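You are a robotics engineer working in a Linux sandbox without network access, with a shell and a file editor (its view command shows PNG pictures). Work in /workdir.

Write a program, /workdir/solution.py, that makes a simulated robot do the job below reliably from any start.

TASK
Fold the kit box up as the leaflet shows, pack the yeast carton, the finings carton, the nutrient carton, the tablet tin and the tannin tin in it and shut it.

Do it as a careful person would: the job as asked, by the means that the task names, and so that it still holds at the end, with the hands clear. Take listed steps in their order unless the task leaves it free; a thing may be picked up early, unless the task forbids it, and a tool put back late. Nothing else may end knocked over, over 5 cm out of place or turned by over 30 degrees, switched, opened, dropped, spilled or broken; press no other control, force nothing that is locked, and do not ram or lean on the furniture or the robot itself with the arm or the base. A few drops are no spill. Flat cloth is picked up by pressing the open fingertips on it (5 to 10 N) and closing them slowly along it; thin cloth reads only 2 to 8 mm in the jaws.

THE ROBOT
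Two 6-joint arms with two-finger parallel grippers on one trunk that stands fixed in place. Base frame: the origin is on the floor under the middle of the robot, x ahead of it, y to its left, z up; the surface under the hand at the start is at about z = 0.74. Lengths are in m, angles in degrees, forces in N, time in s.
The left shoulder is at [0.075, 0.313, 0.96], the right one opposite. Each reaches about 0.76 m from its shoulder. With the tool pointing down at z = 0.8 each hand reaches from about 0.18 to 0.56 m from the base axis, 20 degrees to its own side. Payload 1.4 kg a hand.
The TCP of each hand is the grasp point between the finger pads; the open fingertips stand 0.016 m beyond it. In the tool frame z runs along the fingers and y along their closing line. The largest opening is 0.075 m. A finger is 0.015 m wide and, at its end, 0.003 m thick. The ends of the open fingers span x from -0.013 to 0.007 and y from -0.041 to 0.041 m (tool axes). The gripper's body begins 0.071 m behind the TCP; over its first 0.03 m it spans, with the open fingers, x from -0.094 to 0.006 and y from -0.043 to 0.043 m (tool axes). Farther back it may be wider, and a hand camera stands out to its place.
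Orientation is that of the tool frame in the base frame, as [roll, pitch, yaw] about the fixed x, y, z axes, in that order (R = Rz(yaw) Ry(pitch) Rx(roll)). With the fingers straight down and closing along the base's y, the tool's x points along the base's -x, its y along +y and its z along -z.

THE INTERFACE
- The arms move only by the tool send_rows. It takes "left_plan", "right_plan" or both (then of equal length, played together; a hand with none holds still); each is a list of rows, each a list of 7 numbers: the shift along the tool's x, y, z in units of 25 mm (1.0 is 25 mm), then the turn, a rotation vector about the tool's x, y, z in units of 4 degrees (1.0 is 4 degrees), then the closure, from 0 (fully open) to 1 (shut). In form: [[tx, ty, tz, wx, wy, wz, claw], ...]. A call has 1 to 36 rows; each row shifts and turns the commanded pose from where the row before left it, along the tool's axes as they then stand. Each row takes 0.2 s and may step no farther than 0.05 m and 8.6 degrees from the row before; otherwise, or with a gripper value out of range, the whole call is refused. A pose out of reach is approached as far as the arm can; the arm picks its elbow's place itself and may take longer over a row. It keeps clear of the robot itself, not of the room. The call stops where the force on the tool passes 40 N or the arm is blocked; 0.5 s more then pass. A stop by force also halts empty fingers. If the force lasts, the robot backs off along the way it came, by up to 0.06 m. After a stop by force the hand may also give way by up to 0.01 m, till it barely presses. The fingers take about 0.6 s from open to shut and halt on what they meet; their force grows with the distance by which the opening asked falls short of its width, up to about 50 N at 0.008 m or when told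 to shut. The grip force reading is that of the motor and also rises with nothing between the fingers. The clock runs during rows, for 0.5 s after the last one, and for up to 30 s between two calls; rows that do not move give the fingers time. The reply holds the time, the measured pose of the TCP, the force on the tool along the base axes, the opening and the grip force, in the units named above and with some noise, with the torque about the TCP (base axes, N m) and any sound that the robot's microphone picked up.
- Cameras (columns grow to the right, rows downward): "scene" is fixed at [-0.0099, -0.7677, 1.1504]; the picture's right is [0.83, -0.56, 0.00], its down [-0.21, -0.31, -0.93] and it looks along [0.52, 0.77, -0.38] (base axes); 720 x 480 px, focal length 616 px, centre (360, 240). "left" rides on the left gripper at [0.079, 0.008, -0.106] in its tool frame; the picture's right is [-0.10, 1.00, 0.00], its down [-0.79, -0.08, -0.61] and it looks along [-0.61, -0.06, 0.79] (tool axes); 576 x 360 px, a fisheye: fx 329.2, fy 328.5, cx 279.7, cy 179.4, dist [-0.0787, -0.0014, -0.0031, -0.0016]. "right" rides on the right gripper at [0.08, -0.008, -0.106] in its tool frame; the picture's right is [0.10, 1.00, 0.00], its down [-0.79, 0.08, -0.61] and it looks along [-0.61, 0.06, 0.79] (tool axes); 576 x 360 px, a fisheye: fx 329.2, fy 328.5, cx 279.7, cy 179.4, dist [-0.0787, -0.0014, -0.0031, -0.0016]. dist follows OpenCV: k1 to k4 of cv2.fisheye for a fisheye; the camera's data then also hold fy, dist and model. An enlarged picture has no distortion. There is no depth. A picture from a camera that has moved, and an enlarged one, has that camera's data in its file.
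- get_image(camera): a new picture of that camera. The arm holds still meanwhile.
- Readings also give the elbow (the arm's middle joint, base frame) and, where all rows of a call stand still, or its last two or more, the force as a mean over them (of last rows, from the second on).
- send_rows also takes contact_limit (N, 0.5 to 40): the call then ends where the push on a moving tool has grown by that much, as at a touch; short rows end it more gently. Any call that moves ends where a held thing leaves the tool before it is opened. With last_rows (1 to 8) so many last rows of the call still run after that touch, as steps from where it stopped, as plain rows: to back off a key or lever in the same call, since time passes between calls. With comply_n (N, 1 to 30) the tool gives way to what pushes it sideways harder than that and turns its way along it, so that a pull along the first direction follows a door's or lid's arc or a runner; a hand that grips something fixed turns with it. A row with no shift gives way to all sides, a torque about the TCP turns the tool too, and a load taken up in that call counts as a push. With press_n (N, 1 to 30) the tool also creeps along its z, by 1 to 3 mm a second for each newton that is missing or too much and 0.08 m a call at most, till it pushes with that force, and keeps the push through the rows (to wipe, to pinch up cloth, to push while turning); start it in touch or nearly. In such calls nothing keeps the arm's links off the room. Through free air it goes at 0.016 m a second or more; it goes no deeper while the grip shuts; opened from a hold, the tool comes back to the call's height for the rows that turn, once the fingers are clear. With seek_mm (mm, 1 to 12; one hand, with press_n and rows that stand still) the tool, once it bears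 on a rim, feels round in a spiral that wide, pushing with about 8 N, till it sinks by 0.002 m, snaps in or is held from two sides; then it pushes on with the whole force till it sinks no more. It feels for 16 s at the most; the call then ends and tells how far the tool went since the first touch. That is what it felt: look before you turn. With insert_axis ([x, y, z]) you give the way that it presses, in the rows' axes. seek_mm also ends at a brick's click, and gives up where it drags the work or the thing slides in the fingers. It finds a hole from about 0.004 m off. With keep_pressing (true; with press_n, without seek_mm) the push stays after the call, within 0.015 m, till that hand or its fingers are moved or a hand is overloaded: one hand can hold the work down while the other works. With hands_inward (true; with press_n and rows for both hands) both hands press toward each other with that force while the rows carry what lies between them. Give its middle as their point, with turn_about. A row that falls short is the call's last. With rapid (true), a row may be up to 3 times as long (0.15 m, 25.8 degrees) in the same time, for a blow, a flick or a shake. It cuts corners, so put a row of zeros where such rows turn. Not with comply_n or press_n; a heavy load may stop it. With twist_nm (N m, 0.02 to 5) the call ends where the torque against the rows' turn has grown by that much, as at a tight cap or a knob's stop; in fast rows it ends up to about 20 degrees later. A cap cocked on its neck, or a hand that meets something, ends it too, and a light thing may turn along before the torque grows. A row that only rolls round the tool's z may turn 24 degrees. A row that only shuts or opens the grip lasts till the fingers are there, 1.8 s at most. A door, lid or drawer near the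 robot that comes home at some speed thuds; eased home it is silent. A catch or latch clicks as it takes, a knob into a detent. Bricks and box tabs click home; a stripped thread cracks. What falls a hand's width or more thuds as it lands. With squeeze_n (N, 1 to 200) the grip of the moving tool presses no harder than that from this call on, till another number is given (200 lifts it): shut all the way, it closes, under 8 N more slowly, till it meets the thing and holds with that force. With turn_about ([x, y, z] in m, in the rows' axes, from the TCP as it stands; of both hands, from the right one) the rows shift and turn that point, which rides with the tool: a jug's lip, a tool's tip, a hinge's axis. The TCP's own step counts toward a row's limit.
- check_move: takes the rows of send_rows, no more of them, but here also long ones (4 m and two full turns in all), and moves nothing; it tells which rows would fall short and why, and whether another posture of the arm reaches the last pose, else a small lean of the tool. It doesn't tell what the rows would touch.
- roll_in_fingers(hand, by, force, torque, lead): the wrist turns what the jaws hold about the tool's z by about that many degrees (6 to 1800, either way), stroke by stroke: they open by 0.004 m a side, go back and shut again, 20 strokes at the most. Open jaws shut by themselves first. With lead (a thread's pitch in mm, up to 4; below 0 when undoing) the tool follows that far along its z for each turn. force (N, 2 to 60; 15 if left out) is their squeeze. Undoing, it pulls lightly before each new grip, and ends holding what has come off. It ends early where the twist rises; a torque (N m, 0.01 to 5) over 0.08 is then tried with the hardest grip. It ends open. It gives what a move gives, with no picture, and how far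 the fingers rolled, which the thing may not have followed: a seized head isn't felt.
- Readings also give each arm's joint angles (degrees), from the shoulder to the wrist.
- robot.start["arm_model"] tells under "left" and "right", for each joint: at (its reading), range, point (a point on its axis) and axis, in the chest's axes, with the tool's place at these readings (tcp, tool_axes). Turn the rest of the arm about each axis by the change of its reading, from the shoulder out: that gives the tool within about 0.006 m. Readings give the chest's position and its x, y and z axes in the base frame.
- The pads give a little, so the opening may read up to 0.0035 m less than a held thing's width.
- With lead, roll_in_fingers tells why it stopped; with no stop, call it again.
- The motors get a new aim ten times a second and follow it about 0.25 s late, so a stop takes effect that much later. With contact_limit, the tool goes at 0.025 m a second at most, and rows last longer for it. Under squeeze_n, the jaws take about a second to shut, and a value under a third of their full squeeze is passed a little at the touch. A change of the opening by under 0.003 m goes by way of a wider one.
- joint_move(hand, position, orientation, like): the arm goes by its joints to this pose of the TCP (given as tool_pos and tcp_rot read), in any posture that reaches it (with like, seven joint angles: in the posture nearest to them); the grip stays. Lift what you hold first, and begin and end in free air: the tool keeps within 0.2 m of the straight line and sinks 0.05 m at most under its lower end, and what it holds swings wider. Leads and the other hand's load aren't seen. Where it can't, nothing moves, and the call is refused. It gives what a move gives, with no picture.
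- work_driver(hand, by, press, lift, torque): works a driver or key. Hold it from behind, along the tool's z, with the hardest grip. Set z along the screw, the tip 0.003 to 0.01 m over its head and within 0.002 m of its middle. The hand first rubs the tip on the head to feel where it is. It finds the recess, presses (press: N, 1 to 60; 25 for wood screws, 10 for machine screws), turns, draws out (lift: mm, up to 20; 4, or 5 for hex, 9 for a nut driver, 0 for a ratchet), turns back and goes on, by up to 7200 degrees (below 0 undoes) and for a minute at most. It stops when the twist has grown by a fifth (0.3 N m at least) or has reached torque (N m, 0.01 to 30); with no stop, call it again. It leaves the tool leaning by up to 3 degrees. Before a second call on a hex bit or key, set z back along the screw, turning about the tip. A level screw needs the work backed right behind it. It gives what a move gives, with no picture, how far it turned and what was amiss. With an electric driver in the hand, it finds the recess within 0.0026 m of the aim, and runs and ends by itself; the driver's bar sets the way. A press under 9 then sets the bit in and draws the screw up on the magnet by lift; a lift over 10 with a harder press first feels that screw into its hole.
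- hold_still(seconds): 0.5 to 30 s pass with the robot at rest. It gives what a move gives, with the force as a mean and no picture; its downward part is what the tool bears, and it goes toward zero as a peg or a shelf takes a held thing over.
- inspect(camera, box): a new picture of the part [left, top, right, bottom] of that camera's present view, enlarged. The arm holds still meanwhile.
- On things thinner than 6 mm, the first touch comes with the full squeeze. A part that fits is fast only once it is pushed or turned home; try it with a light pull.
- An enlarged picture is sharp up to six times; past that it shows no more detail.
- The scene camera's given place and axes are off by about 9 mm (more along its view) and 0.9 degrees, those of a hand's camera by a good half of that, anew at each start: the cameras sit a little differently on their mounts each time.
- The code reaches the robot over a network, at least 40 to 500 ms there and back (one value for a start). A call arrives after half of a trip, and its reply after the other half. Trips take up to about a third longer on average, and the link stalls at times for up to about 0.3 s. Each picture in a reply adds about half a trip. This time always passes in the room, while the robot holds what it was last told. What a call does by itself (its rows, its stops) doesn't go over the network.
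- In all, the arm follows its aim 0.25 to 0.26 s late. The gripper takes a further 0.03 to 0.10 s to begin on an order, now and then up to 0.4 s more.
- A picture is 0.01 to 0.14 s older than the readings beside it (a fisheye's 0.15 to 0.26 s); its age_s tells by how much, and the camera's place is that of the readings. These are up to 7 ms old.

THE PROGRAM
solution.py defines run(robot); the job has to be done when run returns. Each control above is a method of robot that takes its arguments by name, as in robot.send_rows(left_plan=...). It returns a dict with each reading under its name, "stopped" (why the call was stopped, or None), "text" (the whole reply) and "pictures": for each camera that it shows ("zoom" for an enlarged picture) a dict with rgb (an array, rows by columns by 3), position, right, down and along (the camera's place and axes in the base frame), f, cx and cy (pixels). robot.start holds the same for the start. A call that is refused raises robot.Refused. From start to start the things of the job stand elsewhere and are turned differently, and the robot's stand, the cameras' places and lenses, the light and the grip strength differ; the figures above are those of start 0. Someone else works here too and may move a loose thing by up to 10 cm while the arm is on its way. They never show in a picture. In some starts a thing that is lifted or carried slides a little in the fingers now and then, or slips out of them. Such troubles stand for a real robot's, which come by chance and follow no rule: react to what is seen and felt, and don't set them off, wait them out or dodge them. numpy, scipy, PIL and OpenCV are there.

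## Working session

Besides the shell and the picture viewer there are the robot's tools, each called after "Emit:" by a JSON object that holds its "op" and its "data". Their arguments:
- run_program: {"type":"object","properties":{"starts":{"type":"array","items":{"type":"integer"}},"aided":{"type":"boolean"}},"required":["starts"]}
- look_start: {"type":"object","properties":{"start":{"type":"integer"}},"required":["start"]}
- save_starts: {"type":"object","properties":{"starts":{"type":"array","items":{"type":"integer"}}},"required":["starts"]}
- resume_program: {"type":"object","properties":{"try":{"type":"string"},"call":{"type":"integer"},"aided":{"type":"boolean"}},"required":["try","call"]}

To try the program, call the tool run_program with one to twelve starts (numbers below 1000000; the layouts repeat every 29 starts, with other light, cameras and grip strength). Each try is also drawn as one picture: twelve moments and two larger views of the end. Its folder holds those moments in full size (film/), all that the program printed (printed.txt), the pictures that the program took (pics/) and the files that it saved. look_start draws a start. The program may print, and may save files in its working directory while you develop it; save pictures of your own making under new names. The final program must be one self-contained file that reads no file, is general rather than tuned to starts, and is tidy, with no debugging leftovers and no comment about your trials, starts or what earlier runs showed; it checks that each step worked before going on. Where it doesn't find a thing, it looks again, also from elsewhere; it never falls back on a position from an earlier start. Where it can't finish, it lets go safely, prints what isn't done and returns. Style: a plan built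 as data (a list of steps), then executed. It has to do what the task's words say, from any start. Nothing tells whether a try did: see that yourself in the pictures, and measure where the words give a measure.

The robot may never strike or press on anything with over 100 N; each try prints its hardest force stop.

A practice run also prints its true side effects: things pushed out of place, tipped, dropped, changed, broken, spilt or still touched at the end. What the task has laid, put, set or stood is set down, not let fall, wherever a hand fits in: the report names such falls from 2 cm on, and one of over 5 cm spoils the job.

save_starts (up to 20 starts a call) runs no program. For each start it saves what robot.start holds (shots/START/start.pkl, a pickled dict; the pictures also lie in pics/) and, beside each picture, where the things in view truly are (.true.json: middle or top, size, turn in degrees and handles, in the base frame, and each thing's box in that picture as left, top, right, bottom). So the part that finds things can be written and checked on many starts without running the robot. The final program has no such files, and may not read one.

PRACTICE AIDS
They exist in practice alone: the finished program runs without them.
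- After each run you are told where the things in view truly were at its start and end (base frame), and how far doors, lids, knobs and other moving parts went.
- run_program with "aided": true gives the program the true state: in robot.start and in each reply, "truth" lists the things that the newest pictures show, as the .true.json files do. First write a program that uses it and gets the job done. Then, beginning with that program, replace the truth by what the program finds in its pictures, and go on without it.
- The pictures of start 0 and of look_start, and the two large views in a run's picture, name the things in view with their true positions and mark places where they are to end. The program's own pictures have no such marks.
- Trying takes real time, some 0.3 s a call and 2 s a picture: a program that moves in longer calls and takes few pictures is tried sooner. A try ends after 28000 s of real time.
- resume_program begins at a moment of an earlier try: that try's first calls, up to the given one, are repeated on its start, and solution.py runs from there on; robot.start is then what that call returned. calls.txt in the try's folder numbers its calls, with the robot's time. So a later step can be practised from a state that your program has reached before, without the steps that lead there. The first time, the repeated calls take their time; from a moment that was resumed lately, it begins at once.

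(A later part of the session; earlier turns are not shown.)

```bash
cd /workdir/dev; cat steps.py
```

```text
# ---------------------------------------------------------------- ways of the hands at the box
def lifted(way, height):
    return Way(pose(position=height * UP) @ way.tool, way.opening)


class Crease:
    """A crease in cross-section: the inner fingertip pins the parent panel, the outer one works the flap.

    pin is that fingertip's distance from the crease, tilt the hand's lean toward the parent.
    """

    def __init__(self, box, name, along, camera_side):
        self.frame, self.pin, self.level = box.frame(), 0.01, 0.0
        self.out = np.array([*PANELS[name][2], 0.0])
        across = np.abs(self.out[[1, 0, 2]])
        self.point = np.array([*PANELS[name][1], 0.0]) * np.abs(self.out) + along * across
        self.camera_side = camera_side * across

    def way(self, tilt, span, press=0.0, share=1.0, lift=0.0, pull=0.0, ask=None):
        """The hand with its jaws span apart; share of the press lies on the inner fingertip."""
        t = np.radians(tilt)
        closing, pointing = np.cos(t) * self.out + np.sin(t) * UP, np.sin(t) * self.out - np.cos(t) * UP
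        tool = hand(self.point - self.pin * self.out + (CARD + self.level + lift) * UP + (span / 2 + 0.003) * closing,
                    pointing, self.camera_side)
        bearing = -np.sign(tool[:3, 1] @ closing) * (span / 2 + 0.002) * (2 * share - 1)
        return Way(self.frame @ tool, span if ask is None else ask,
                   self.frame[:3, :3] @ (-press * UP - pull * self.out), [0, bearing, TIP])

    def turned(self, angle):
        """The motion (base frame) that folds the flap further by this angle."""
        return self.frame @ about(self.point + CARD / 2 * UP, np.cross(self.out, UP), angle) @ inv(self.frame)

    def sweeping(self, length, fold, lean):
        """Tilt and span at which the outer finger holds a raised flap at this angle."""
        angle = np.radians(fold)
        tilts = np.radians(np.linspace(0, lean, 50))
        t = tilts[(length - 0.012) * np.sin(angle - tilts) >= self.pin * np.sin(tilts)][-1]
        radius = self.pin * np.sin(t) / np.sin(angle - t) if angle - t > np.pi / 2 else length
        return np.degrees(t), self.pin * np.cos(t) + radius * np.cos(angle - t) - 0.0015

    def measure(self, arm):
        """Pin, height and tilt that the hand has now."""
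        tool = inv(self.frame) @ arm.tool()
        closing = tool[:3, 1] * np.sign(tool[:3, 1] @ self.out)
        corner = apply(tool, [0, 0, TIP]) - (arm.opening / 2 + 0.003) * closing
        return (self.point - corner) @ self.out, corner[2] - CARD, np.degrees(np.arcsin(closing[2]))


def hold_ways(box, point, away, lean, camera_side):
    """Shut fingertips on a point of the flat card, the hand leaning the way given (box frame)."""
    pointing = -np.sin(np.radians(lean)) * away - np.cos(np.radians(lean)) * UP
    way = Way(box.frame() @ hand([*point, CARD + 0.002], pointing, camera_side * np.cross(away, UP)), 0.0)
    return [lifted(way, 0.05), way]


def ear_ways(box, name, flat, camera_side, turns, lean, brief=False):
    """An open hand comes down over a standing ear and its outer finger sweeps the ear in; with flat, shut fingers press it on to its wall.

    The hand turns with the ear between the two angles in turns, and leans along the box's y by lean.
    """
    side, opening = PANELS[name][0], 0.0 if flat else 0.034
    outward, onward = np.array([*PANELS[side][2], 0.0]), np.array([*PANELS[name][2], 0.0])
    wall = about(*crease(side), min(box.angles[side] + 2, 88))
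    slant = turn([-1, 0, 0], lean) @ turn(np.cross(UP, outward), 3)

    def way(fold, off=0.0, push=0.0, lift=0.0):
        yaw = slant @ turn(np.cross(outward, onward), np.clip(fold, *turns))
        tool = hand(np.zeros(3), yaw @ -UP, camera_side * yaw @ onward)
        finger = hand_points(tool, opening)
        radius = 0.037 if flat else np.interp(fold, [0, 50, 125], [0.043, 0.038, 0.05])
        height = np.interp(fold, [0, 50, 125], [0.016, 0.021, 0.015])
        finger = finger[(finger @ yaw @ UP < 0.033) & (flat | (finger @ yaw @ outward > 0))]
        frame = wall @ about(*crease(name), fold)
        normal, radial = frame[:3, 2], frame[:3, :3] @ onward
        ahead = finger @ normal
        weight = np.exp((ahead - ahead.max()) / 0.004)
        aim = apply(frame, outward * 0.126 + onward * (EAR_Y + radius))
        tip = np.linalg.solve([normal, radial, UP], [aim @ normal - ahead.max() - off,
                                                     (aim - weight @ finger / weight.sum()) @ radial, height + lift])
        return Way(box.frame() @ pose(position=tip) @ tool, opening, box.frame()[:3, :3] @ normal * push)
    start, (end, rest) = box.angles[name], (177, 72) if flat else (127, 54)
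    if brief:
        return [way(start, 0.015, lift=0.05), way(start, 0.015), way(45 + start / 2), way(90), way(end), way(rest, lift=0.05)]
    return ([way(start, 0.015, lift=0.05), way(start, 0.015), way(start, 0.005)]
            + [way(fold, 0.0, np.interp(fold, [start, start + 50, 130, 170], [0.5, 1.5, 1.5, 6])) for fold in np.linspace(start + 3, end, 16)]
            + [way(end, 0.0, 7 if flat else 1.5)] * 2
            + [way(fold) for fold in np.linspace(end, rest + 4, 5)[1:]] + [way(rest, lift=0.025), way(rest, lift=0.055)])


def wall_grip(box, name, along, camera_side, lean):
    """The way to hold a standing side wall from above."""
    outward = np.array([*PANELS[name][2], 0.0])
    tool = hand(outward * 0.124 + [0, along, CARD / 2], turn(UP, lean) @ -outward, [0, camera_side, 0])
    return Way(box.panel(name) @ tool, 0.03)


class Front:
    """The front wall, or its part beyond the top crease, in cross-section: u runs outward from the crease, z up from it.

    The outer fingertip bears on the wall at radius; push is a learnt outward force on top of the expected one.
    """
    LEAN, STEEP, OPEN, STRADDLE = 45, 58, 0.066, 0.038

    def __init__(self, box, along, camera_side, hinge=-END_Y):
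        self.frame, self.along, self.camera_side, self.hinge = box.frame(), along, camera_side, hinge
        self.radius, self.push = 0.037, 0.0

    def way(self, tip, lean, opening, force=(0, 0), ask=None):
        """The hand, leaning outward, with the end of its outer finger's pad at tip (u, z)."""
        t = np.radians(lean)
        u, z = np.array(tip) - opening / 2 * np.array([np.cos(t), -np.sin(t)])
        tool = hand([self.along, self.hinge - u, z + CARD / 2], [0, np.sin(t), -np.cos(t)], [self.camera_side, 0, 0])
        return Way(self.frame @ tool, opening if ask is None else ask, self.frame[:3, :3] @ [0, -force[0], force[1]])

    def pad(self, arm):
        """Points (u, z) along the outer finger's pad, from its end."""
        tool = inv(self.frame) @ arm.tool()
        pad = apply(tool, [[0, -np.sign(tool[1, 1]) * arm.opening / 2, TIP - s] for s in np.arange(0, 0.04, 0.001)])
        return self.hinge - pad[:, 1], pad[:, 2] - CARD / 2

    def height(self, arm):
        return self.pad(arm)[1][0]

    def measure(self, arm):
        """The angle at which the outer finger holds the wall, and its tip's radius."""
        u, z = self.pad(arm)
        radius = np.hypot(u, z)
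        return np.degrees(np.arctan2(z, u) + CARD / 2 / radius)[radius < max(0.056, radius[0] + 1e-6)].max(), radius[0]

    def raising(self, angle, rest):
        """The outer finger, under the wall's far edge, holds it at this angle."""
        lean = np.interp(angle, [50, 80], [self.LEAN, self.STEEP]) if self.hinge == -END_Y else self.LEAN
        tip = self.radius * heading(angle) if angle + lean > 90 else 0.056 * heading(angle) - (0.056 - self.radius) * heading(90 - lean)
        tip -= CARD / 2 * heading(angle + 90)
        force = 0.19 * np.clip((angle - rest) / 30, 0, 1) / np.interp(angle, [42, 50], [0.056, self.radius])
        force = (force - self.push) * heading(angle + 90)
        return self.way((tip.real, max(tip.imag, 0.0065)), lean, self.OPEN, (force.real, force.imag))

    def nearing(self, rest):
        way = self.raising(rest, rest)
        return [Way(pose(position=self.frame[:3, :3] @ [0, -back, rise]) @ way.tool, way.opening)
                for back, rise in ((0.04, 0.075), (0.028, 0.02), (0.014, 0.0))]

    def astride(self, span, ask, height, press=0.0, lean=0.0):
        return self.way((span / 2 - 0.003, height), lean, span, (0, -press), ask=ask)

    def rolling(self, lean, depth=0.0, press=0.0):
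        """The hand straightens about its outer fingertip, so that the inner one rolls the inner wall in."""
        height = self.radius - depth
        force = np.interp(lean, [6, 20, 45], [0, -1, -4]) + self.push, np.interp(lean, [6, 20, 50], [-10, -7, 0]) - press
        return self.way((CARD / 2 + height * np.sin(np.radians(90 - UPRIGHT)), height), lean,
                        np.interp(lean, [12, 30, self.STEEP], [self.STRADDLE, 0.037, 0.043]), force)


class Lid:
    """The lid, pushed from behind by the shut fingers.

    camera is the hand's turn about its fingers, swing its turn about the vertical.
    """
    FOOT, FAR, NEAR, TOP = 0.166, 0.125, 0.05, 0.095      # where the fingertips bear, along the card from the lid's crease

    def __init__(self, box, camera, swing):
        self.box, self.camera, self.swing = box, camera, swing

    def way(self, back, lid, radius, push=0.0, against=0.0, off=0.0):
        """against is the other hand's push on the flap, which this one takes up."""
        name, end = ('flap', FLAP_END) if LID_Y + radius > FLAP_Y else ('lid', FLAP_Y)
        panel = panel_frames({**self.box.angles, 'back': back, 'lid': lid})[name]
        slant = turn(UP, self.swing) @ turn([-1, 0, 0], np.interp(back + lid, [60, 150], [55, 35]))
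        tool = hand(np.zeros(3), slant @ -UP, slant @ turn(UP, self.camera) @ [0, -1, 0])
        edges = np.vstack([finger_edges(tool, 0.0), hand_points(tool, 0.0)]) @ panel[:3, :3]
        facing = (edges[:, 1] < end - LID_Y - radius) & (np.abs(edges[:, 0]) < WING_X)
        tip = apply(panel, [0, LID_Y + radius, -edges[facing, 2].max() - off])
        force = panel[:3, :3] @ [0, -0.18 * push * (name == 'lid'), push] - against * np.array([0, 0.8, np.interp(lid, [60, 80], [0.4, 0.75])])
        return Way(self.box.frame() @ pose(position=tip) @ tool, 0.0, self.box.frame()[:3, :3] @ force)

    def path(self, *marks):
        """Ways through marks (back, lid, radius, push), the first left out."""
        ways = []
        for a, b in zip(np.array(marks), np.array(marks[1:])):
            count = int(max(abs(b[:2].sum() - a[:2].sum()) / 3, abs(b[2] - a[2]) / 0.012)) + 2
            ways += [self.way(*mark) for mark in np.linspace(a, b, count + 1)[1:]]
        return ways

    def nearing(self, back, lid, radius):
        way = self.way(back, lid, radius, off=0.008)
        behind = Way(pose(position=self.box.frame()[:3, 1] * 0.045 + 0.005 * UP) @ way.tool, way.opening)
        return [lifted(behind, 0.05), behind, way]

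    def prising(self):
        """The flat lid is lifted by a push at its flap's foot, far enough to leave a gap under it."""
        back, lid = self.box.angles['back'], self.box.angles['lid']
        return [(back, lid, self.FOOT, 0), (back, lid, self.FOOT, 3.5), (17, 13, self.FOOT, 3.5), (40, 16, self.FOOT, 2.5)]

    def raising(self):
        back, lid = self.box.angles['back'], self.box.angles['lid']
        first = (back, lid, np.interp(back + lid, [8, 25], [0.139, self.FAR]), 0)
        return [first, (max(back + 8, 58), max(lid, 10), self.FAR, 1.5), (92, max(lid + 5, 16), self.NEAR, 4)]

    def shutting(self):
        return self.raising() + [(92, 38, self.NEAR, 6.5), (92, 58, self.NEAR, 6.5)]

    def pressing(self):
        return [(90, 75, self.TOP, 0), (90, 90, self.TOP, 0)]

    def measure(self, arm):
        """The angle at which the fingertips hold the lid on the upright back wall."""
        _, y, z = apply(inv(self.box.frame()) @ arm.tool(), [0, 0, TIP]) - [0, END_Y, WALL + CARD / 2]
        return np.degrees(np.arctan2(-y, z) + 0.0045 / np.hypot(y, z))


class Tuck:
    """The back of one finger catches the flap's edge and carries it down behind the front wall, like a shoehorn.

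    Places in the cross-section are complex numbers, y + iz.
    """
    OPEN, CATCH, RADIUS, LOWEST = 0.04, 0.012, 0.144, -5
    HINGE = 0.083 + 0.0503j

    def __init__(self, box, along, camera_side):
        self.box, self.along, self.camera_side = box, along, camera_side
        self.more = 0.0      # learnt push, on top of the expected one
        self.take(back=90, lid=60)

    def take(self, **angles):
        self.frame = self.box.frame()
        self.first = self.polar(complex(*apply(panel_frames({**self.box.angles, **angles})['flap'], [0, FLAP_END, 0.001])[1:]))

    def polar(self, point):
        return abs(point - self.HINGE), np.degrees(np.angle(-np.conj(point - self.HINGE)))

    def finger(self, point, lean, opening, depth, force):
        """The finger on the side that the hand points to, with its back on this point, depth short of its end."""
        down, across = heading(lean - 90), heading(lean)
        tip = point + depth * down - (opening / 2 + np.interp(depth, TIP - FINGER[:, 0], FINGER[:, 2])) * across
        tool = hand([self.along, tip.real, tip.imag], [0, down.real, down.imag], [self.camera_side, 0, 0])
        return Way(self.frame @ tool, opening, self.frame[:3, :3] @ [0, force.real, force.imag],
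                   [0, np.sign(tool[1, 1]) * opening / 2, TIP - depth])

    def stage(self, share):
        """The flap edge's radius and elevation about the lid's crease at this share of the way, and the force on it."""
        radius, elevation = self.first
        bent = 1 - (1 - share) ** 2.5
        elevation += (self.LOWEST - elevation) * share
        force = (5.5 + self.more) * bent * heading(-elevation)
        return radius + (self.RADIUS - radius) * bent, elevation, force

    def way(self, share, off=0.0):
        radius, elevation, force = self.stage(share)
        return self.finger(self.HINGE - (radius + off) * heading(-elevation), np.clip(29 - elevation, 0, 30), self.OPEN, self.CATCH, force)

    def seated(self, lift=0.0, press=0.0):
        """The finger between the flap and the front wall."""
        return self.finger(-0.0655 + 0.038j + lift * heading(108), 18, self.OPEN, self.CATCH, -1j * press)

    def lid(self, share):
        """The lid's angle at this share of the way."""
        radius, elevation, _ = self.stage(share)
        length, flap = FLAP_Y - LID_Y, FLAP_END - FLAP_Y
        return 90 - elevation - np.degrees(np.arccos(min(1, (length ** 2 + radius ** 2 - flap ** 2) / (2 * length * radius))))

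    def measure(self, arm):
        """The radius and elevation that the finger's catching point has."""
        tool = inv(self.frame) @ arm.tool()
        return self.polar(complex(*apply(tool, [0, np.sign(tool[1, 1]) * (arm.opening / 2 + 0.0064), TIP - self.CATCH])[1:]))


def heading(degrees):
    return np.exp(1j * np.radians(degrees))


UPRIGHT = 85     # the front wall is kept short of upright, or it would wedge the ears and the side walls
< truncated lines 275-712 >
...oal, rest + 12, -13)[::-1]:
            self.mover.follow(arm, [front.raising(a, rest) for a in np.linspace(angle, mark, int((mark - angle) / 4) + 2)[1:]])
            angle = mark
            self.steer(arm, front, mark)
        return arm, front

    def crease_top(self, least):
        """Bend the crease at the front wall's top; a push square to the inner wall leaves that wall's own crease as it is."""
        first = self.folded('top')
        for attempt in range(3):
            rest, goal = self.folded('top'), min(100 + 0.75 * first + 8 * attempt, 128)
            if rest > least:
                return True
            arm, front = self.push_up((-0.108,), TOP_Y, rest, goal, lambda front: [front.raising(goal, rest)])
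            for _ in range(2):
                if self.steer(arm, front, goal) < goal - 5:
                    self.mover.follow(arm, [front.raising(goal, rest)] * 2)
            front.push = 0.0
            self.mover.follow(arm, [front.raising(angle, 70) for angle in np.linspace(goal, 58, 10)] + front.nearing(55)[1::-1])
            self.let_up(self.other(arm))
            self.park(self.other(arm))
            self.locate(arm, {'top': 66 - self.box.angles['inner'], 'inner': self.box.angles['inner']})
        return self.folded('top') > least

    def roll_front(self):
        """Raise the front wall, roll its inner wall in and lock the tabs."""
        for _ in range(4):
            if self.box.angles['front'] > 80 or not self.fold_flap('front', 15):
                break
            arm, front = self.push_up((-0.015, 0.005, 0.025), -END_Y, self.box.angles['front'], UPRIGHT,
                                      lambda front: [front.rolling(front.STEEP), front.rolling(30), front.rolling(2, 0.015)])
            locked = self.straddle(arm, front) and self.lock_front(arm, front)
            height = front.height(arm)
            self.mover.follow(arm, [front.astride(0.012, opening, height) for opening in [arm.opening + 0.004] * 3 + [0.034] * 3])
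            self.let_up(self.other(arm))
            self.mover.line(arm, front.astride(0.012, 0.034, 0.09), free=True)
            self.park(self.other(arm))
            self.locate(arm, {'front': 90, 'top': 85, 'inner': 95, 'front ear+': 90, 'front ear-': 90, 'side+': 89, 'side-': 89}
                        if locked else {'front': 48, 'top': 55, 'inner': 50})
        return self.box.angles['front'] > 80

    def straddle(self, arm, front):
        """Roll the inner wall in, till the hand stands astride the doubled wall."""
        mover = self.mover

        def move(way):
            steps = between(mover.here(arm), way, 0.005, 4)
            mover.follow(arm, [Way(step.tool, opening, way.force) for step, opening in
                               zip(steps + steps[-1:], [arm.asked] + [step.opening for step in steps])], squeeze_n=45)
        for lean in (front.STEEP, 48, 38, 28, 17, 6):
            for _ in range(2):
                move(front.rolling(lean))
                if self.steer(arm, front, UPRIGHT) < UPRIGHT + 4:
                    break
        for _ in range(3):
            for press in (0, 3, 6):
                move(front.rolling(5, front.radius - 0.02, press))
                self.steer(arm, front, UPRIGHT)
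                if front.height(arm) < 0.026:
                    return True
            for opening in (0.03, 0.026, 0.022, 0.018):
                self.squeeze(arm, front.way((0.002, front.height(arm)), 2, opening, (front.push / 3, -10)), 45)
                if front.height(arm) < 0.026:
                    return True
            front.push /= 2
            mover.follow(arm, [front.way((0.008, front.height(arm) + 0.003), 5, opening) for opening in (0.018, 0.018, 0.03, 0.036)])
        return False

    def lock_front(self, arm, front):
        """One hand, astride the rolled wall, squeezes it till its tabs stand over the slots; the other presses them home."""
        mover, other = self.mover, self.other(arm)

        def astride(opening, ask, height=None, press=0.0, lean=0.0):
            return front.astride(opening, ask, height or front.height(arm), press, lean)
        mover.follow(arm, [astride(0.02, arm.asked)], rest=2)
        for lean in (0, 4, -4):
            mover.line(arm, astride(0.018, 0.026, 0.008), 0.005, rest=2)
            self.squeeze(arm, astride(0.01, 0.0, press=-3, lean=lean), 200)
            if arm.opening < 0.0098:
                break
        shut, slack = arm.opening, 0.0002
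        if not 0.006 < shut < 0.013:
            return False
        for reach in (0.0, 0.006, -0.005):
            for _ in range(3):
                mover.follow(arm, [astride(0.01, shut + slack)], rest=5)
                if arm.opening < shut + 0.001 and arm.grip < 18:
                    break
                slack += 0.0004 if arm.grip >= 18 else -0.0004
                self.squeeze(arm, astride(0.01, 0.0), 200)
            self.let_up(other)
            self.press_ridge(other, front, reach)
            if mover.clicks >= 2:
                break
            self.squeeze(arm, astride(0.01, 0.0), 200)
        return mover.clicks >= 2

    def ridge_options(self, arm, alongs, behind, reach=0.0):
        """Ways to lay a finger across the rolled wall's top, from behind it (1) or from before it (-1)."""
        options = []
        for along, swing, (lean, camera) in itertools.product(alongs, (0, 20, -20), ((55, 90), (55, -90), (46, 90), (46, -90), (36, 0))):
            slant = turn(UP, swing + 90 - 90 * behind) @ turn([-1, 0, 0], lean)
            tool = hand(np.zeros(3), slant @ -UP, slant @ turn(UP, camera) @ [0, -1, 0])
            edges = finger_edges(tool, 0.0)
            onward = behind * edges[:, 1]
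            lowest = edges[np.argmax(onward - 2 * edges[:, 2] - (onward > onward[edges[:, 2].argmin()] + 0.013 + reach))]
            way = Way(self.box.frame() @ pose(position=[along, 0.005 - END_Y + 0.001 * behind, 0.0545] - lowest) @ tool, 0.0)
            options.append(Option(arm, [lifted(way, 0.015), way], self.box, ('front', 'top', 'inner', 'front ear+', 'front ear-'),
                                  abs(swing) / 1000 + (lean == 46) * 0.03))
        return options

    def press_ridge(self, arm, front, reach):
        """Press the rolled wall's top down till both tabs have clicked."""
        mover, beside = self.mover, self.cloud(self.other(arm))
        ridge = max(self.ridge_options(arm, front.camera_side * np.array([0.06, 0.074]), 1, reach),
                    key=lambda o: min(o.rate(self.room)[0], self.room.apart(self.room.postures(arm, o.ways)[1], beside) + 0.1 - o.cost))
        above, way = ridge.ways
        self.robot.say('ridge', ridge.rate(self.room), self.room.apart(self.room.postures(arm, ridge.ways)[1], beside), ridge.cost)
        onward = self.box.frame()[:3, :3] @ [0, -1, 0]
        behind = Way(pose(position=-0.04 * onward + 0.01 * UP) @ above.tool, 0.0)
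        mover.line(arm, lifted(behind, 0.015), free=True)
        mover.line(arm, above, 0.012, free=True)
        mover.trim(arm, 0.002)
        mover.follow(arm, [lifted(way, 0.009), lifted(way, 0.004)] + [Way(way.tool, 0.0, [0, 0, -3])] * 2)
        for press in (9, 15, 22):
            if mover.clicks < 2 and arm.tool()[2, 3] > way.tool[2, 3] - 0.012:
                mover.follow(arm, [Way(way.tool, 0.0, (press - less) * (0.25 * onward - UP)) for less in (3, 0)], rest=3)
        mover.follow(arm, [Way(way.tool, 0.0, -5 * UP), way, above])

    # ---- the lid
    def floor_holds(self):
        return [hold for hold in self.hold_options([(0, y) for y in (0.0, 0.02, 0.035)]) if self.own_side(hold.arm) < 0]

    def pushing_options(self, marks):
        options = []
        for arm, camera, swing in itertools.product(self.arms, (60, -60, 90, -90, 120, -120), (0, -20, 20, -40, 40)):
            if self.own_side(arm) > 0:
                lid = Lid(self.box, camera, swing)
                ways = lid.nearing(*marks(lid)[0][:3]) + [lid.way(*mark) for mark in marks(lid)]
                option = Option(arm, ways, self.box, ('back', 'lid', 'flap', 'wing+', 'wing-', 'back ear+', 'back ear-', 'side+', 'side-'),
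                                abs(swing) / 1000 + abs(abs(camera) - 90) / 1000, lid=lid, marks=marks)
                option.keep_off([Slab(self.box.frame(), [-1, -1, -1], [1, 1, 0])])
                options.append(option)
        return options

    def push_lid(self, option):
        arm, lid = option.arm, option.how['lid']
        self.robot.say('push', option.rate(self.room), option.cost, lid.camera, lid.swing)
        self.travel(arm, option.ways[0])
        marks = option.how['marks'](lid)
        for way in lid.nearing(*marks[0][:3])[1:]:
            self.mover.line(arm, way, 0.012, free=True)
        for pair in zip(marks, marks[1:]):
            self.mover.follow(arm, lid.path(*pair))
        return marks[-1]

    def raise_back(self):
        """One hand holds the floor down, the other gets under the lid and pushes the back wall upright."""
        angles, hold = self.box.angles, None
        for _ in range(5):
            if angles['back'] > 32:
                break
            flat = angles['back'] + angles['lid'] < 8
            marks = Lid.prising if flat else Lid.raising
            if hold is None:
                self.arrange([self.floor_holds(), self.pushing_options(marks)])
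                hold = self.best(self.floor_holds())
                self.hold_down(hold, 20)
            work = self.best(self.pushing_options(marks))
            arm, lid = work.arm, work.how['lid']
            back = [(18, 12, lid.FOOT, 0)] if flat else [(65, 10, 0.09, 0), (46, 3, lid.FAR, 0)]
            self.mover.follow(arm, lid.path(self.push_lid(work), *back))
            for way in lid.nearing(*back[-1][:3])[::-1]:
                self.mover.line(arm, way, free=True)
            self.locate(arm, {'back': 14 if flat else 42, 'lid': 5})
        if hold:
            self.let_up(hold.arm)
        return angles['back'] > 32

    def ridge_holds(self):
        arm = self.left if self.own_side(self.left) < 0 else self.right
        holds = self.ridge_options(arm, (0.0, -0.03, 0.03), -1)
        for hold in holds:
            hold.keep_off([Slab(self.box.panel('flap', back=90, lid=55), [-WING_X, FLAP_Y, 0], [WING_X, FLAP_END, CARD])])
        return holds

    def tuck_options(self):
        options = []
        for arm, along, side in itertools.product(self.arms, (0.0, -0.02, 0.02), (1, -1)):
            if self.own_side(arm) < 0:
                tuck = Tuck(self.box, along, side)
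                options.append(Option(arm, [lifted(tuck.way(0, 0.02), 0.04), tuck.way(0.4), tuck.way(1), tuck.seated()], self.box,
                                      HINGES, abs(along), tuck=tuck))
        return options

    def lower_lid(self):
        """One hand holds the front wall down while the other pushes the lid over, till its wings are inside the box."""
        self.arrange([self.ridge_holds(), self.pushing_options(Lid.shutting), self.tuck_options()])
        hold, work = self.best(self.ridge_holds()), self.best(self.pushing_options(Lid.shutting))
        self.robot.say('shut', hold.rate(self.room), work.rate(self.room))
        self.hold_down(hold, 16)
        arm, lid = work.arm, work.how['lid']
        back, angle, radius, push = self.push_lid(work)
        for _ in range(4):
            short = angle - lid.measure(arm)
            self.robot.say('  short', short, push)
            if short < 3:
                break
            push += min(0.2 * short, 2.0)
            self.mover.follow(arm, [lid.way(back, angle, radius, push)], rest=2)
        if short > 5:
            self.let_up(hold.arm)
            return None
        self.mover.follow(arm, [lid.way(90, angle, radius, 5.5)], rest=2)
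        self.let_up(hold.arm)
        self.locate(hold.arm, {'back': 90, 'lid': 60, 'flap': self.box.angles['flap']})
        return lid

    def tuck_flap(self, lid):
        """One hand keeps the lid down while the other leads the flap in behind the front wall."""
        mover, work = self.mover, self.best(self.tuck_options())
        arm, tuck, other = work.arm, work.how['tuck'], self.other(work.arm)
        self.robot.say('tuck', work.rate(self.room), tuck.along, tuck.camera_side)
        tuck.take()
        self.travel(arm, lifted(tuck.way(0, 0.02), 0.04))
        mover.line(arm, tuck.way(0, 0.012), 0.012, free=True)
        mover.trim(arm, 0.002)
        mover.line(arm, tuck.way(0), 0.004)

        def both(ways, shares, pushes):
            holds = [lid.way(90, max(58, tuck.lid(share) - 2), lid.NEAR, 5, push) for share, push in zip(shares, pushes)]
            mover.send({hand: hand.aims(rows + rows[-1:]) for hand, rows in ((arm, ways), (other, holds))})

        def carry(shares):
            both([tuck.way(share) for share in shares], shares, [tuck.stage(share)[2].real for share in shares])
            short = tuck.measure(arm)[0] - tuck.stage(shares[-1])[0]
            self.robot.say('   share', shares[-1], 'short', short * 1000, 'elev', tuck.measure(arm)[1], tuck.stage(shares[-1])[1], tuck.more)
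            tuck.more = np.clip(tuck.more + 250 * short, -4, 5)
            return short
        marks = (0, 0.2, 0.4, 0.56, 0.68)
        for a, b in zip(marks, marks[1:]):
            short = carry(np.linspace(a, b, 6)[1:])
        for _ in range(3):
            if short > 0.003:
                short = carry([marks[-1]] * 2)
        carry(np.linspace(marks[-1], 1, 7)[1:])
        ways = between(tuck.way(1), tuck.seated(press=3), 0.001)
        both(ways, [1] * len(ways), np.linspace(tuck.stage(1)[2].real, 0, len(ways) + 1)[1:])
        mover.follow(other, [lid.way(90, 78, radius, off=off) for radius, off in ((lid.NEAR, 0.003), (lid.NEAR, 0.012), (0.07, 0.02), (lid.TOP, 0.015))])
        mover.follow(other, [lid.way(90, angle, lid.TOP, push) for angle, push in ((76, 0), (79, 0), (82, 3), (84, 6), (86, 10), (88, 14))], rest=3)
        mover.follow(arm, [tuck.seated(lift, press) for lift, press in ((0.002, -4), (0.008, -6), (0.015, -5), (0.024, 0), (0.035, 0), (0.06, 0))])
        mover.follow(other, [lid.way(90, 90, lid.TOP, 18)], rest=3)
        mover.follow(other, [lid.way(90, 90, lid.TOP, push) for push in (10, 4, 0)])

    def is_shut(self):
        return self.box.angles['back'] + self.box.angles['lid'] > 174 and self.box.angles['flap'] > 70

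    def shut_lid(self):
        pusher = self.left if self.own_side(self.left) > 0 else self.right
        for _ in range(4):
            lid = self.lower_lid()
            if lid:
                self.tuck_flap(lid)
            self.let_up(pusher)
            self.box.angles.update(back=60, lid=60)
            self.park(pusher)
            self.locate(self.other(pusher), {'back': 88, 'lid': 93, 'flap': 86} if lid else {'back': 50, 'lid': 30})
            if self.is_shut():
                return True
        return False
```

```bash
cd /workdir/dev; sed -n 272,520p steps.py
```

```text
UPRIGHT = 85     # the front wall is kept short of upright, or it would wedge the ears and the side walls
# name: its width, the places along its crease to work at, the farthest that it is bent
FLAPS = {'side+': (0.0485, (0.0, -0.025, 0.025), 140), 'side-': (0.0485, (0.0, -0.025, 0.025), 140),
         'wing+': (0.04, (0.222, 0.205), 140), 'wing-': (0.04, (0.222, 0.205), 140),
         'flap': (0.04, (0.0, -0.03, 0.03), 108), 'top': (0.0543, (0.018, -0.018), 140), 'front': (0.0525, (0.018, -0.018), 60)}


# ---------------------------------------------------------------- the work
GOOD = 0.15      # ease beyond this is of no use
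SLANTS = np.array([hand(np.zeros(3), [a, b, -1], turn(UP, yaw) @ [1, 0, 0])
                   for a, b, yaw in itertools.product(*[np.linspace(-0.8, 0.8, 5)] * 2, range(0, 360, 30))])


class Option:
    """One way for an arm to do a piece of work, as a few of its poses."""

    def __init__(self, arm, ways, box, touch=(), cost=0.0, **how):
        self.arm, self.ways, self.cost, self.how = arm, ways, cost, how
        self.cap = GOOD
        self.keep_off(panel_slabs(box, touch))

    def keep_off(self, slabs):
        points = Room.postures(self.arm, self.ways)[1]
        self.cap = min([self.cap] + [10 * (slab.distance(points) - GIRTH).min() + 0.02 for slab in slabs])

    def rate(self, room, motions=np.eye(4)[None]):
        return np.minimum(room.ease(self.arm, self.ways, motions), self.cap) - self.cost


class Job:
    def __init__(self, robot, mover, box):
        self.robot, self.mover, self.box, self.room = robot, mover, box, Room()
        self.left, self.right = mover.arms['left'], mover.arms['right']
        self.arms = (self.right, self.left)

    # ---- getting about
    def other(self, arm):
        return self.right if arm is self.left else self.left

    def cloud(self, arm):
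        return self.room.postures(arm, [Way(arm.tool(), arm.opening)])[1]

    def travel(self, arm, way, margin=0.008):
        """Up, over and down to a way in free air, by the lowest route that is clear of the box by this margin."""
        mover, here, other = self.mover, self.mover.here(arm), self.cloud(self.other(arm))
        slabs, routes = panel_slabs(self.box), []
        for clear in (0.05, 0.085, 0.12, 0.16, 0.2, 0.24):
            ends = [lifted(w, max(0.0, self.box.table + clear - hand_points(w.tool, w.opening)[:, 2].min())) for w in (here, way)]
            first, last = (arm.solve(w.tool, seed_for(arm, w.tool))[0] for w in ends)
            route = [Way(arm.chain.forward(first + (last - first) * s), way.opening) for s in np.linspace(0.04, 0.96, 16)]
            points = self.room.postures(arm, route)[1]
            ease = min([0.1, self.room.ease(arm, route)[0] + 0.03, self.room.apart(points, other),
                        10 * (points[..., 2].min() - self.box.table - 0.02)]
                       + [10 * ((slab.distance(points) - GIRTH).min() - margin) for slab in slabs])
            routes.append((ease - 0.3 * clear, first, last))
            if ease > 0.06:
                break
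        _, first, last = max(routes, key=lambda route: route[0])
        if gap(here.tool, arm.chain.forward(first))[0] > 0.003:
            mover.line(arm, Way(arm.chain.forward(first), here.opening), free=True)
        mover.swing(arm, last, way.opening)
        if gap(way.tool, arm.chain.forward(last))[0] > 0.002:
            mover.line(arm, way, 0.012, free=True)

    def park(self, arm):
        """Draw the arm up and aside."""
        way = Way(hand([0.29, 0.5 if arm is self.left else -0.52, self.box.table + 0.18], -UP, [-1, 0, 0]), arm.asked)
        if gap(way.tool, arm.tool())[0] > 0.03:
            self.travel(arm, way)

    def make_way(self, option):
        """Park the other arm if it is in this option's way."""
        other = self.other(option.arm)
        if self.room.apart(self.room.postures(option.arm, option.ways)[1], self.cloud(other)) < 0.7:
            self.park(other)

    def best(self, options):
        return max(options, key=lambda option: option.rate(self.room)[0])

    def best_pair(self, holds, works):
        """The hold and the work, for one arm each, that go best together."""
        rates = {option: option.rate(self.room)[0] for option in holds + works}
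        clouds = {option: self.room.postures(option.arm, [option.ways[-1], lifted(option.ways[-1], -0.07)] if option in holds else option.ways)[1]
                  for option in rates}
        best = (-np.inf, None, None)
        for hold, work in sorted(((h, w) for h in holds for w in works if h.arm is not w.arm), key=lambda p: -min(rates[p[0]], rates[p[1]])):
            least, both = min(rates[hold], rates[work]), 0.05 * (rates[hold] + rates[work])
            if least + both > best[0]:
                score = min(least, self.room.apart(clouds[hold], clouds[work]) - hold.cost - work.cost) + both
                best = max(best, (score, hold, work), key=lambda pair: pair[0])
        self.robot.say('pair', best[0], rates[best[1]], rates[best[2]])
        return best[1:]

    # ---- looking
    def view(self, arm, target, distances, worth):
        """Take the hand's camera to the free place round the target that is worth the most; returns its picture and pose."""
        slants = SLANTS[SLANTS[:, 2, :3] @ SIGHT < -0.62]
        tools, eye = np.concatenate([slants] * len(distances)), [Way(np.eye(4), FULL_OPENING)]
        tools[:, :3, 3] = target - np.concatenate([slants[:, :3, :3] @ (distance * SIGHT + arm.seat[:3, 3]) for distance in distances])
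        points, other = self.room.postures(arm, eye, tools)[1], self.cloud(self.other(arm))[0]
        gaps = [slab.distance(points) - GIRTH - 0.03 for slab in panel_slabs(self.box)] + [points[..., 2] - self.box.table - 0.07]
        gaps += [cKDTree(other[part]).query(points)[0] - GIRTH - GIRTH[part].max() - 0.05 for part in (GIRTH == 0, GIRTH > 0)]
        ease = np.minimum(self.room.ease(arm, eye, tools) - 0.08, 10 * np.hstack(gaps).min(1))
        score = 20 * np.minimum(ease, 0) - 0.35 * np.abs(arm.chain.inverse(tools)[0] - arm.joints()).max(1)
        near = np.argsort(-score)[:max(10, min(150, (ease > -0.03).sum()))]
        best = near[np.argmax(score[near] + worth(tools[near] @ arm.mount()))]
        self.travel(arm, Way(tools[best], FULL_OPENING))
        return self.robot.get_image(camera=arm.side)['pictures'][arm.side], arm.camera()

    def overview(self, arm, hinges, earlier):
        """A picture of the box that shows these hinges well, from another side than the earlier cameras."""
        box, blockers = self.box, self.cloud(self.other(arm))[0]
        middles = [apply(box.panel(name), [*np.mean(PANELS[name][3], 0), 0]) for name in hinges or ['floor']]
        target = 0.6 * np.mean(middles, 0) + 0.4 * apply(box.frame(), [0, 0, 0.02])

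        def worth(cameras):
            apart = [np.linalg.norm(cameras[:, :3, 3] - camera[:3, 3], axis=1) for camera in earlier]
            return view_worth(box, hinges, arm.lens, cameras, blockers) + 7 * np.min(apart + [np.full(len(cameras), 0.22)], 0)
        return self.view(arm, target, (0.27, 0.33), worth)

    # ---- moving the box to where the arms work well
    def motions(self):
        """Shifts and turns of the box that keep it on the free table, and what each costs."""
        centre, points = self.box.frame()[:3, 3], footprint(self.box)
        steps = np.array(list(itertools.product(np.arange(-0.14, 0.15, 0.02), np.arange(-0.12, 0.25, 0.03), range(-40, 41, 10))))
        turns = Rotation.from_euler('z', steps[:, 2:], degrees=True).as_matrix()
        motions = np.tile(np.eye(4), (len(steps), 1, 1))
        motions[:, :3, :3], motions[:, :3, 3] = turns, centre + steps * [1, 1, 0] - turns @ centre
        moved = points @ turns.transpose(0, 2, 1) + motions[:, None, :3, 3]
        now, end = self.room.margin(points).min(), self.room.margin(moved).min(1)
        fits = (end >= min(now, 0.01)) & (self.room.margin((moved + points) / 2).min(1) >= min(now, 0.01) - 0.005)
        length = np.linalg.norm(steps * [1, 1, 0.002], axis=1)
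        cost = np.where(length > 1e-6, 0.03 + 0.2 * length, 0.0) + 2 * np.maximum(0, 0.03 - end)
        return motions[fits], cost[fits]

    def arrange(self, *choices):
        """Slide the box to where one of the choices goes best; each is a list of needs, each need a list of options."""
        def rate(motions):
            return np.max([np.min([np.max([option.rate(self.room, motions) for option in need], 0) for need in needs], 0)
                           for needs in choices], 0)
        grips = [Option(arm, [lifted(way, 0.04), way], self.box, (name,), abs(lean) / 1000, move=self.slide)
                 for name in ('side+', 'side-') if self.box.angles[name] > 50 and self.box.angles['back'] + self.box.angles['lid'] < 80
                 for arm in self.arms
                 for way, lean in [(wall_grip(self.box, name, 0.0, side, lean), lean) for side in (1, -1) for lean in (0, -30, 30)]]
        if rate(np.eye(4)[None])[0] > 0.09 and self.room.margin(footprint(self.box)).min() > 0.015:
            return False
        grips = [grip for grip in grips + self.drag_options() if grip.rate(self.room)[0] > -0.05]
        if not grips:
            return False
        motions, cost = self.motions()
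        if grips[0].how['move'] == self.drag:
            motions, cost = (part[motions[:, 0, 0] > 0.999] for part in (motions, cost))
        holds = np.array([np.minimum(grip.rate(self.room, motions), grip.rate(self.room)) for grip in grips])
        chosen = np.argmax(np.minimum(rate(motions), holds.max(0) + 0.12) - cost)
        self.robot.say('arrange', rate(np.eye(4)[None]), rate(motions[[chosen]]), (apply(motions[chosen], self.box.frame()[:3, 3]) - self.box.frame()[:3, 3]) * 1000, np.degrees(rotvec(motions[chosen][:3, :3])[2]))
        if np.allclose(motions[chosen], np.eye(4)):
            return False
        grip, motion = grips[np.argmax(holds[:, chosen])], motions[chosen]
        self.make_way(Option(grip.arm, [grip.ways[1], Way(motion @ grip.ways[1].tool, 0.03)], self.box))
        grip.how['move'](grip, motion)
        self.box.set_frame(motion @ self.box.frame())
        self.locate(grip.arm)
        return True

    def drag_options(self):
        """While no wall stands, the open fingertips press on the floor to move the blank."""
        if max(self.box.angles['side+'], self.box.angles['side-']) > 50:
            return []
        ways = [Way(self.box.frame() @ hand([x, y, CARD], -UP, turn(UP, yaw) @ [1, 0, 0]), 0.07)
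                for x, y, yaw in itertools.product((0.0, -0.04, 0.04), (0.055,), range(0, 360, 90))]
        return [Option(arm, [lifted(way, 0.04), way], self.box, move=self.drag) for arm in self.arms for way in ways]

    def drag(self, grip, motion):
        arm, mover, (above, way) = grip.arm, self.mover, grip.ways
        self.travel(arm, above)
        mover.line(arm, lifted(way, 0.006), 0.012, free=True)
        start, end = Way(way.tool, way.opening, -6 * UP), Way(motion @ way.tool, way.opening, -6 * UP)
        mover.follow(arm, [lifted(way, 0.002), Way(way.tool, way.opening, -3 * UP), start])
        shift = (end.tool - start.tool)[:3, 3]
        start.force = end.force = start.force + 2 * shift / (np.linalg.norm(shift) + 0.005)
        mover.follow(arm, between(start, end, 0.008, 2.5), rest=3)
        self.let_up(arm)

    def take_wall(self, grip):
        arm, (above, way) = grip.arm, grip.ways[:2]
        self.travel(arm, above)
        self.mover.line(arm, way, 0.012, free=True)
        self.mover.trim(arm, 0.002)
        self.squeeze(arm, Way(way.tool, 0.0), 20)

    def leave_wall(self, arm, way):
        self.mover.follow(arm, [way], rest=4)
        self.mover.line(arm, Way(way.tool @ pose(position=(0, 0, -0.05)), way.opening), free=True)

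    def slide(self, grip, motion):
        arm, mover, way = grip.arm, self.mover, grip.ways[1]
        self.take_wall(grip)
        start, end = Way(lifted(way, 0.003).tool, 0.0), Way(motion @ lifted(way, 0.003).tool, 0.0)
        mover.follow(arm, [start] + between(start, end, 0.01, 3), rest=2)
        mover.trim(arm, 0.003, 1)
        self.leave_wall(arm, Way(motion @ way.tool, 0.03))

    # ---- folding a flap with one hand
    def flap_options(self, name):
        options = []
        for arm, along, side, lean in itertools.product(self.arms, FLAPS[name][1], (1, -1), (30,) if name == 'top' else (49, 42, 35)):
            if name in ('top', 'front') and along * side < 0:
                continue
            c = Crease(self.box, name, along, side)
            ways = [c.way(0, 0.06, lift=0.045), c.way(-6, 0.06), c.way(lean + 2, 0.045), c.way(lean, 0.003)]
            if name == 'front':
                c.pin = -0.002
                ways = [c.way(0, FULL_OPENING, lift=0.06), c.way(-6, 0.06), c.way(lean + 2, 0.053)]
            elif self.folded(name) > 66:
                c.pin, lean = FLAPS[name][0] + 0.006, min(lean, 42)
                ways[2:] = [c.way(lean - 4, 0.05), c.way(lean - 4, 0.02)]
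            touch = (name, 'top', 'inner', 'front ear+', 'front ear-') if name in ('top', 'front') else (name,)
            options.append(Option(arm, ways, self.box, touch, (49 - lean) / 140 * (name != 'top') + (abs(along - np.mean(FLAPS[name][1]))) / 3,
                                  crease=c, lean=lean, kind=(arm.side, along, side)))
        return options

    def squeeze(self, arm, way, force):
        self.mover.follow(arm, [way], rest=6, squeeze_n=force)

    def stroke(self, arm, name, crease, lean):
        """Grip a flap between its edge and its crease, and lean the hand toward the parent panel."""
        mover, length, rest = self.mover, FLAPS[name][0], self.folded(name)
        flat, reach = rest < 20, length * np.cos(np.radians(rest))
        crease.frame, crease.level, crease.pin = self.box.frame(), 0.0, 0.009
        wide = reach + crease.pin + 0.008 + min(rest, 30) / 10000
        if name == 'front':
            crease.pin, wide = -0.002, FULL_OPENING
            mover.line(arm, crease.way(-2.8, wide, lift=0.03), free=True)
            crease.pin, wide = 0.008, 0.07
        mover.line(arm, crease.way(-2.8, wide, lift=0.007), 0.006, free=True)
        mover.trim(arm)
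        mover.follow(arm, [crease.way(-2.8, wide, lift=0.003), crease.way(-2.8, wide, lift=0.001)]
                     + [crease.way(-2.8, wide, force, 0.4) for force in (3, 3, 6, 12)])
        press, share = (21, 0.45) if flat else (14, 0.7)
        crease.pin, crease.level, tilt = crease.measure(arm)
        arm.rebase(crease.way(tilt, wide))
        mover.follow(arm, [crease.way(tilt, wide, press, share)])
        press -= np.clip(arm.force[2] - press - 1, 0, 6)
        crease.pin, ask = 0.003, reach - (0.005 if name == 'top' and flat else 0.007 if rest < 25 else 0.01)
        self.squeeze(arm, crease.way(tilt, reach - 0.002, press, share, pull=2 * flat, ask=ask), 20)
        while flat and arm.opening > reach + 0.001 and share > 0.2:
            share -= 0.16
```

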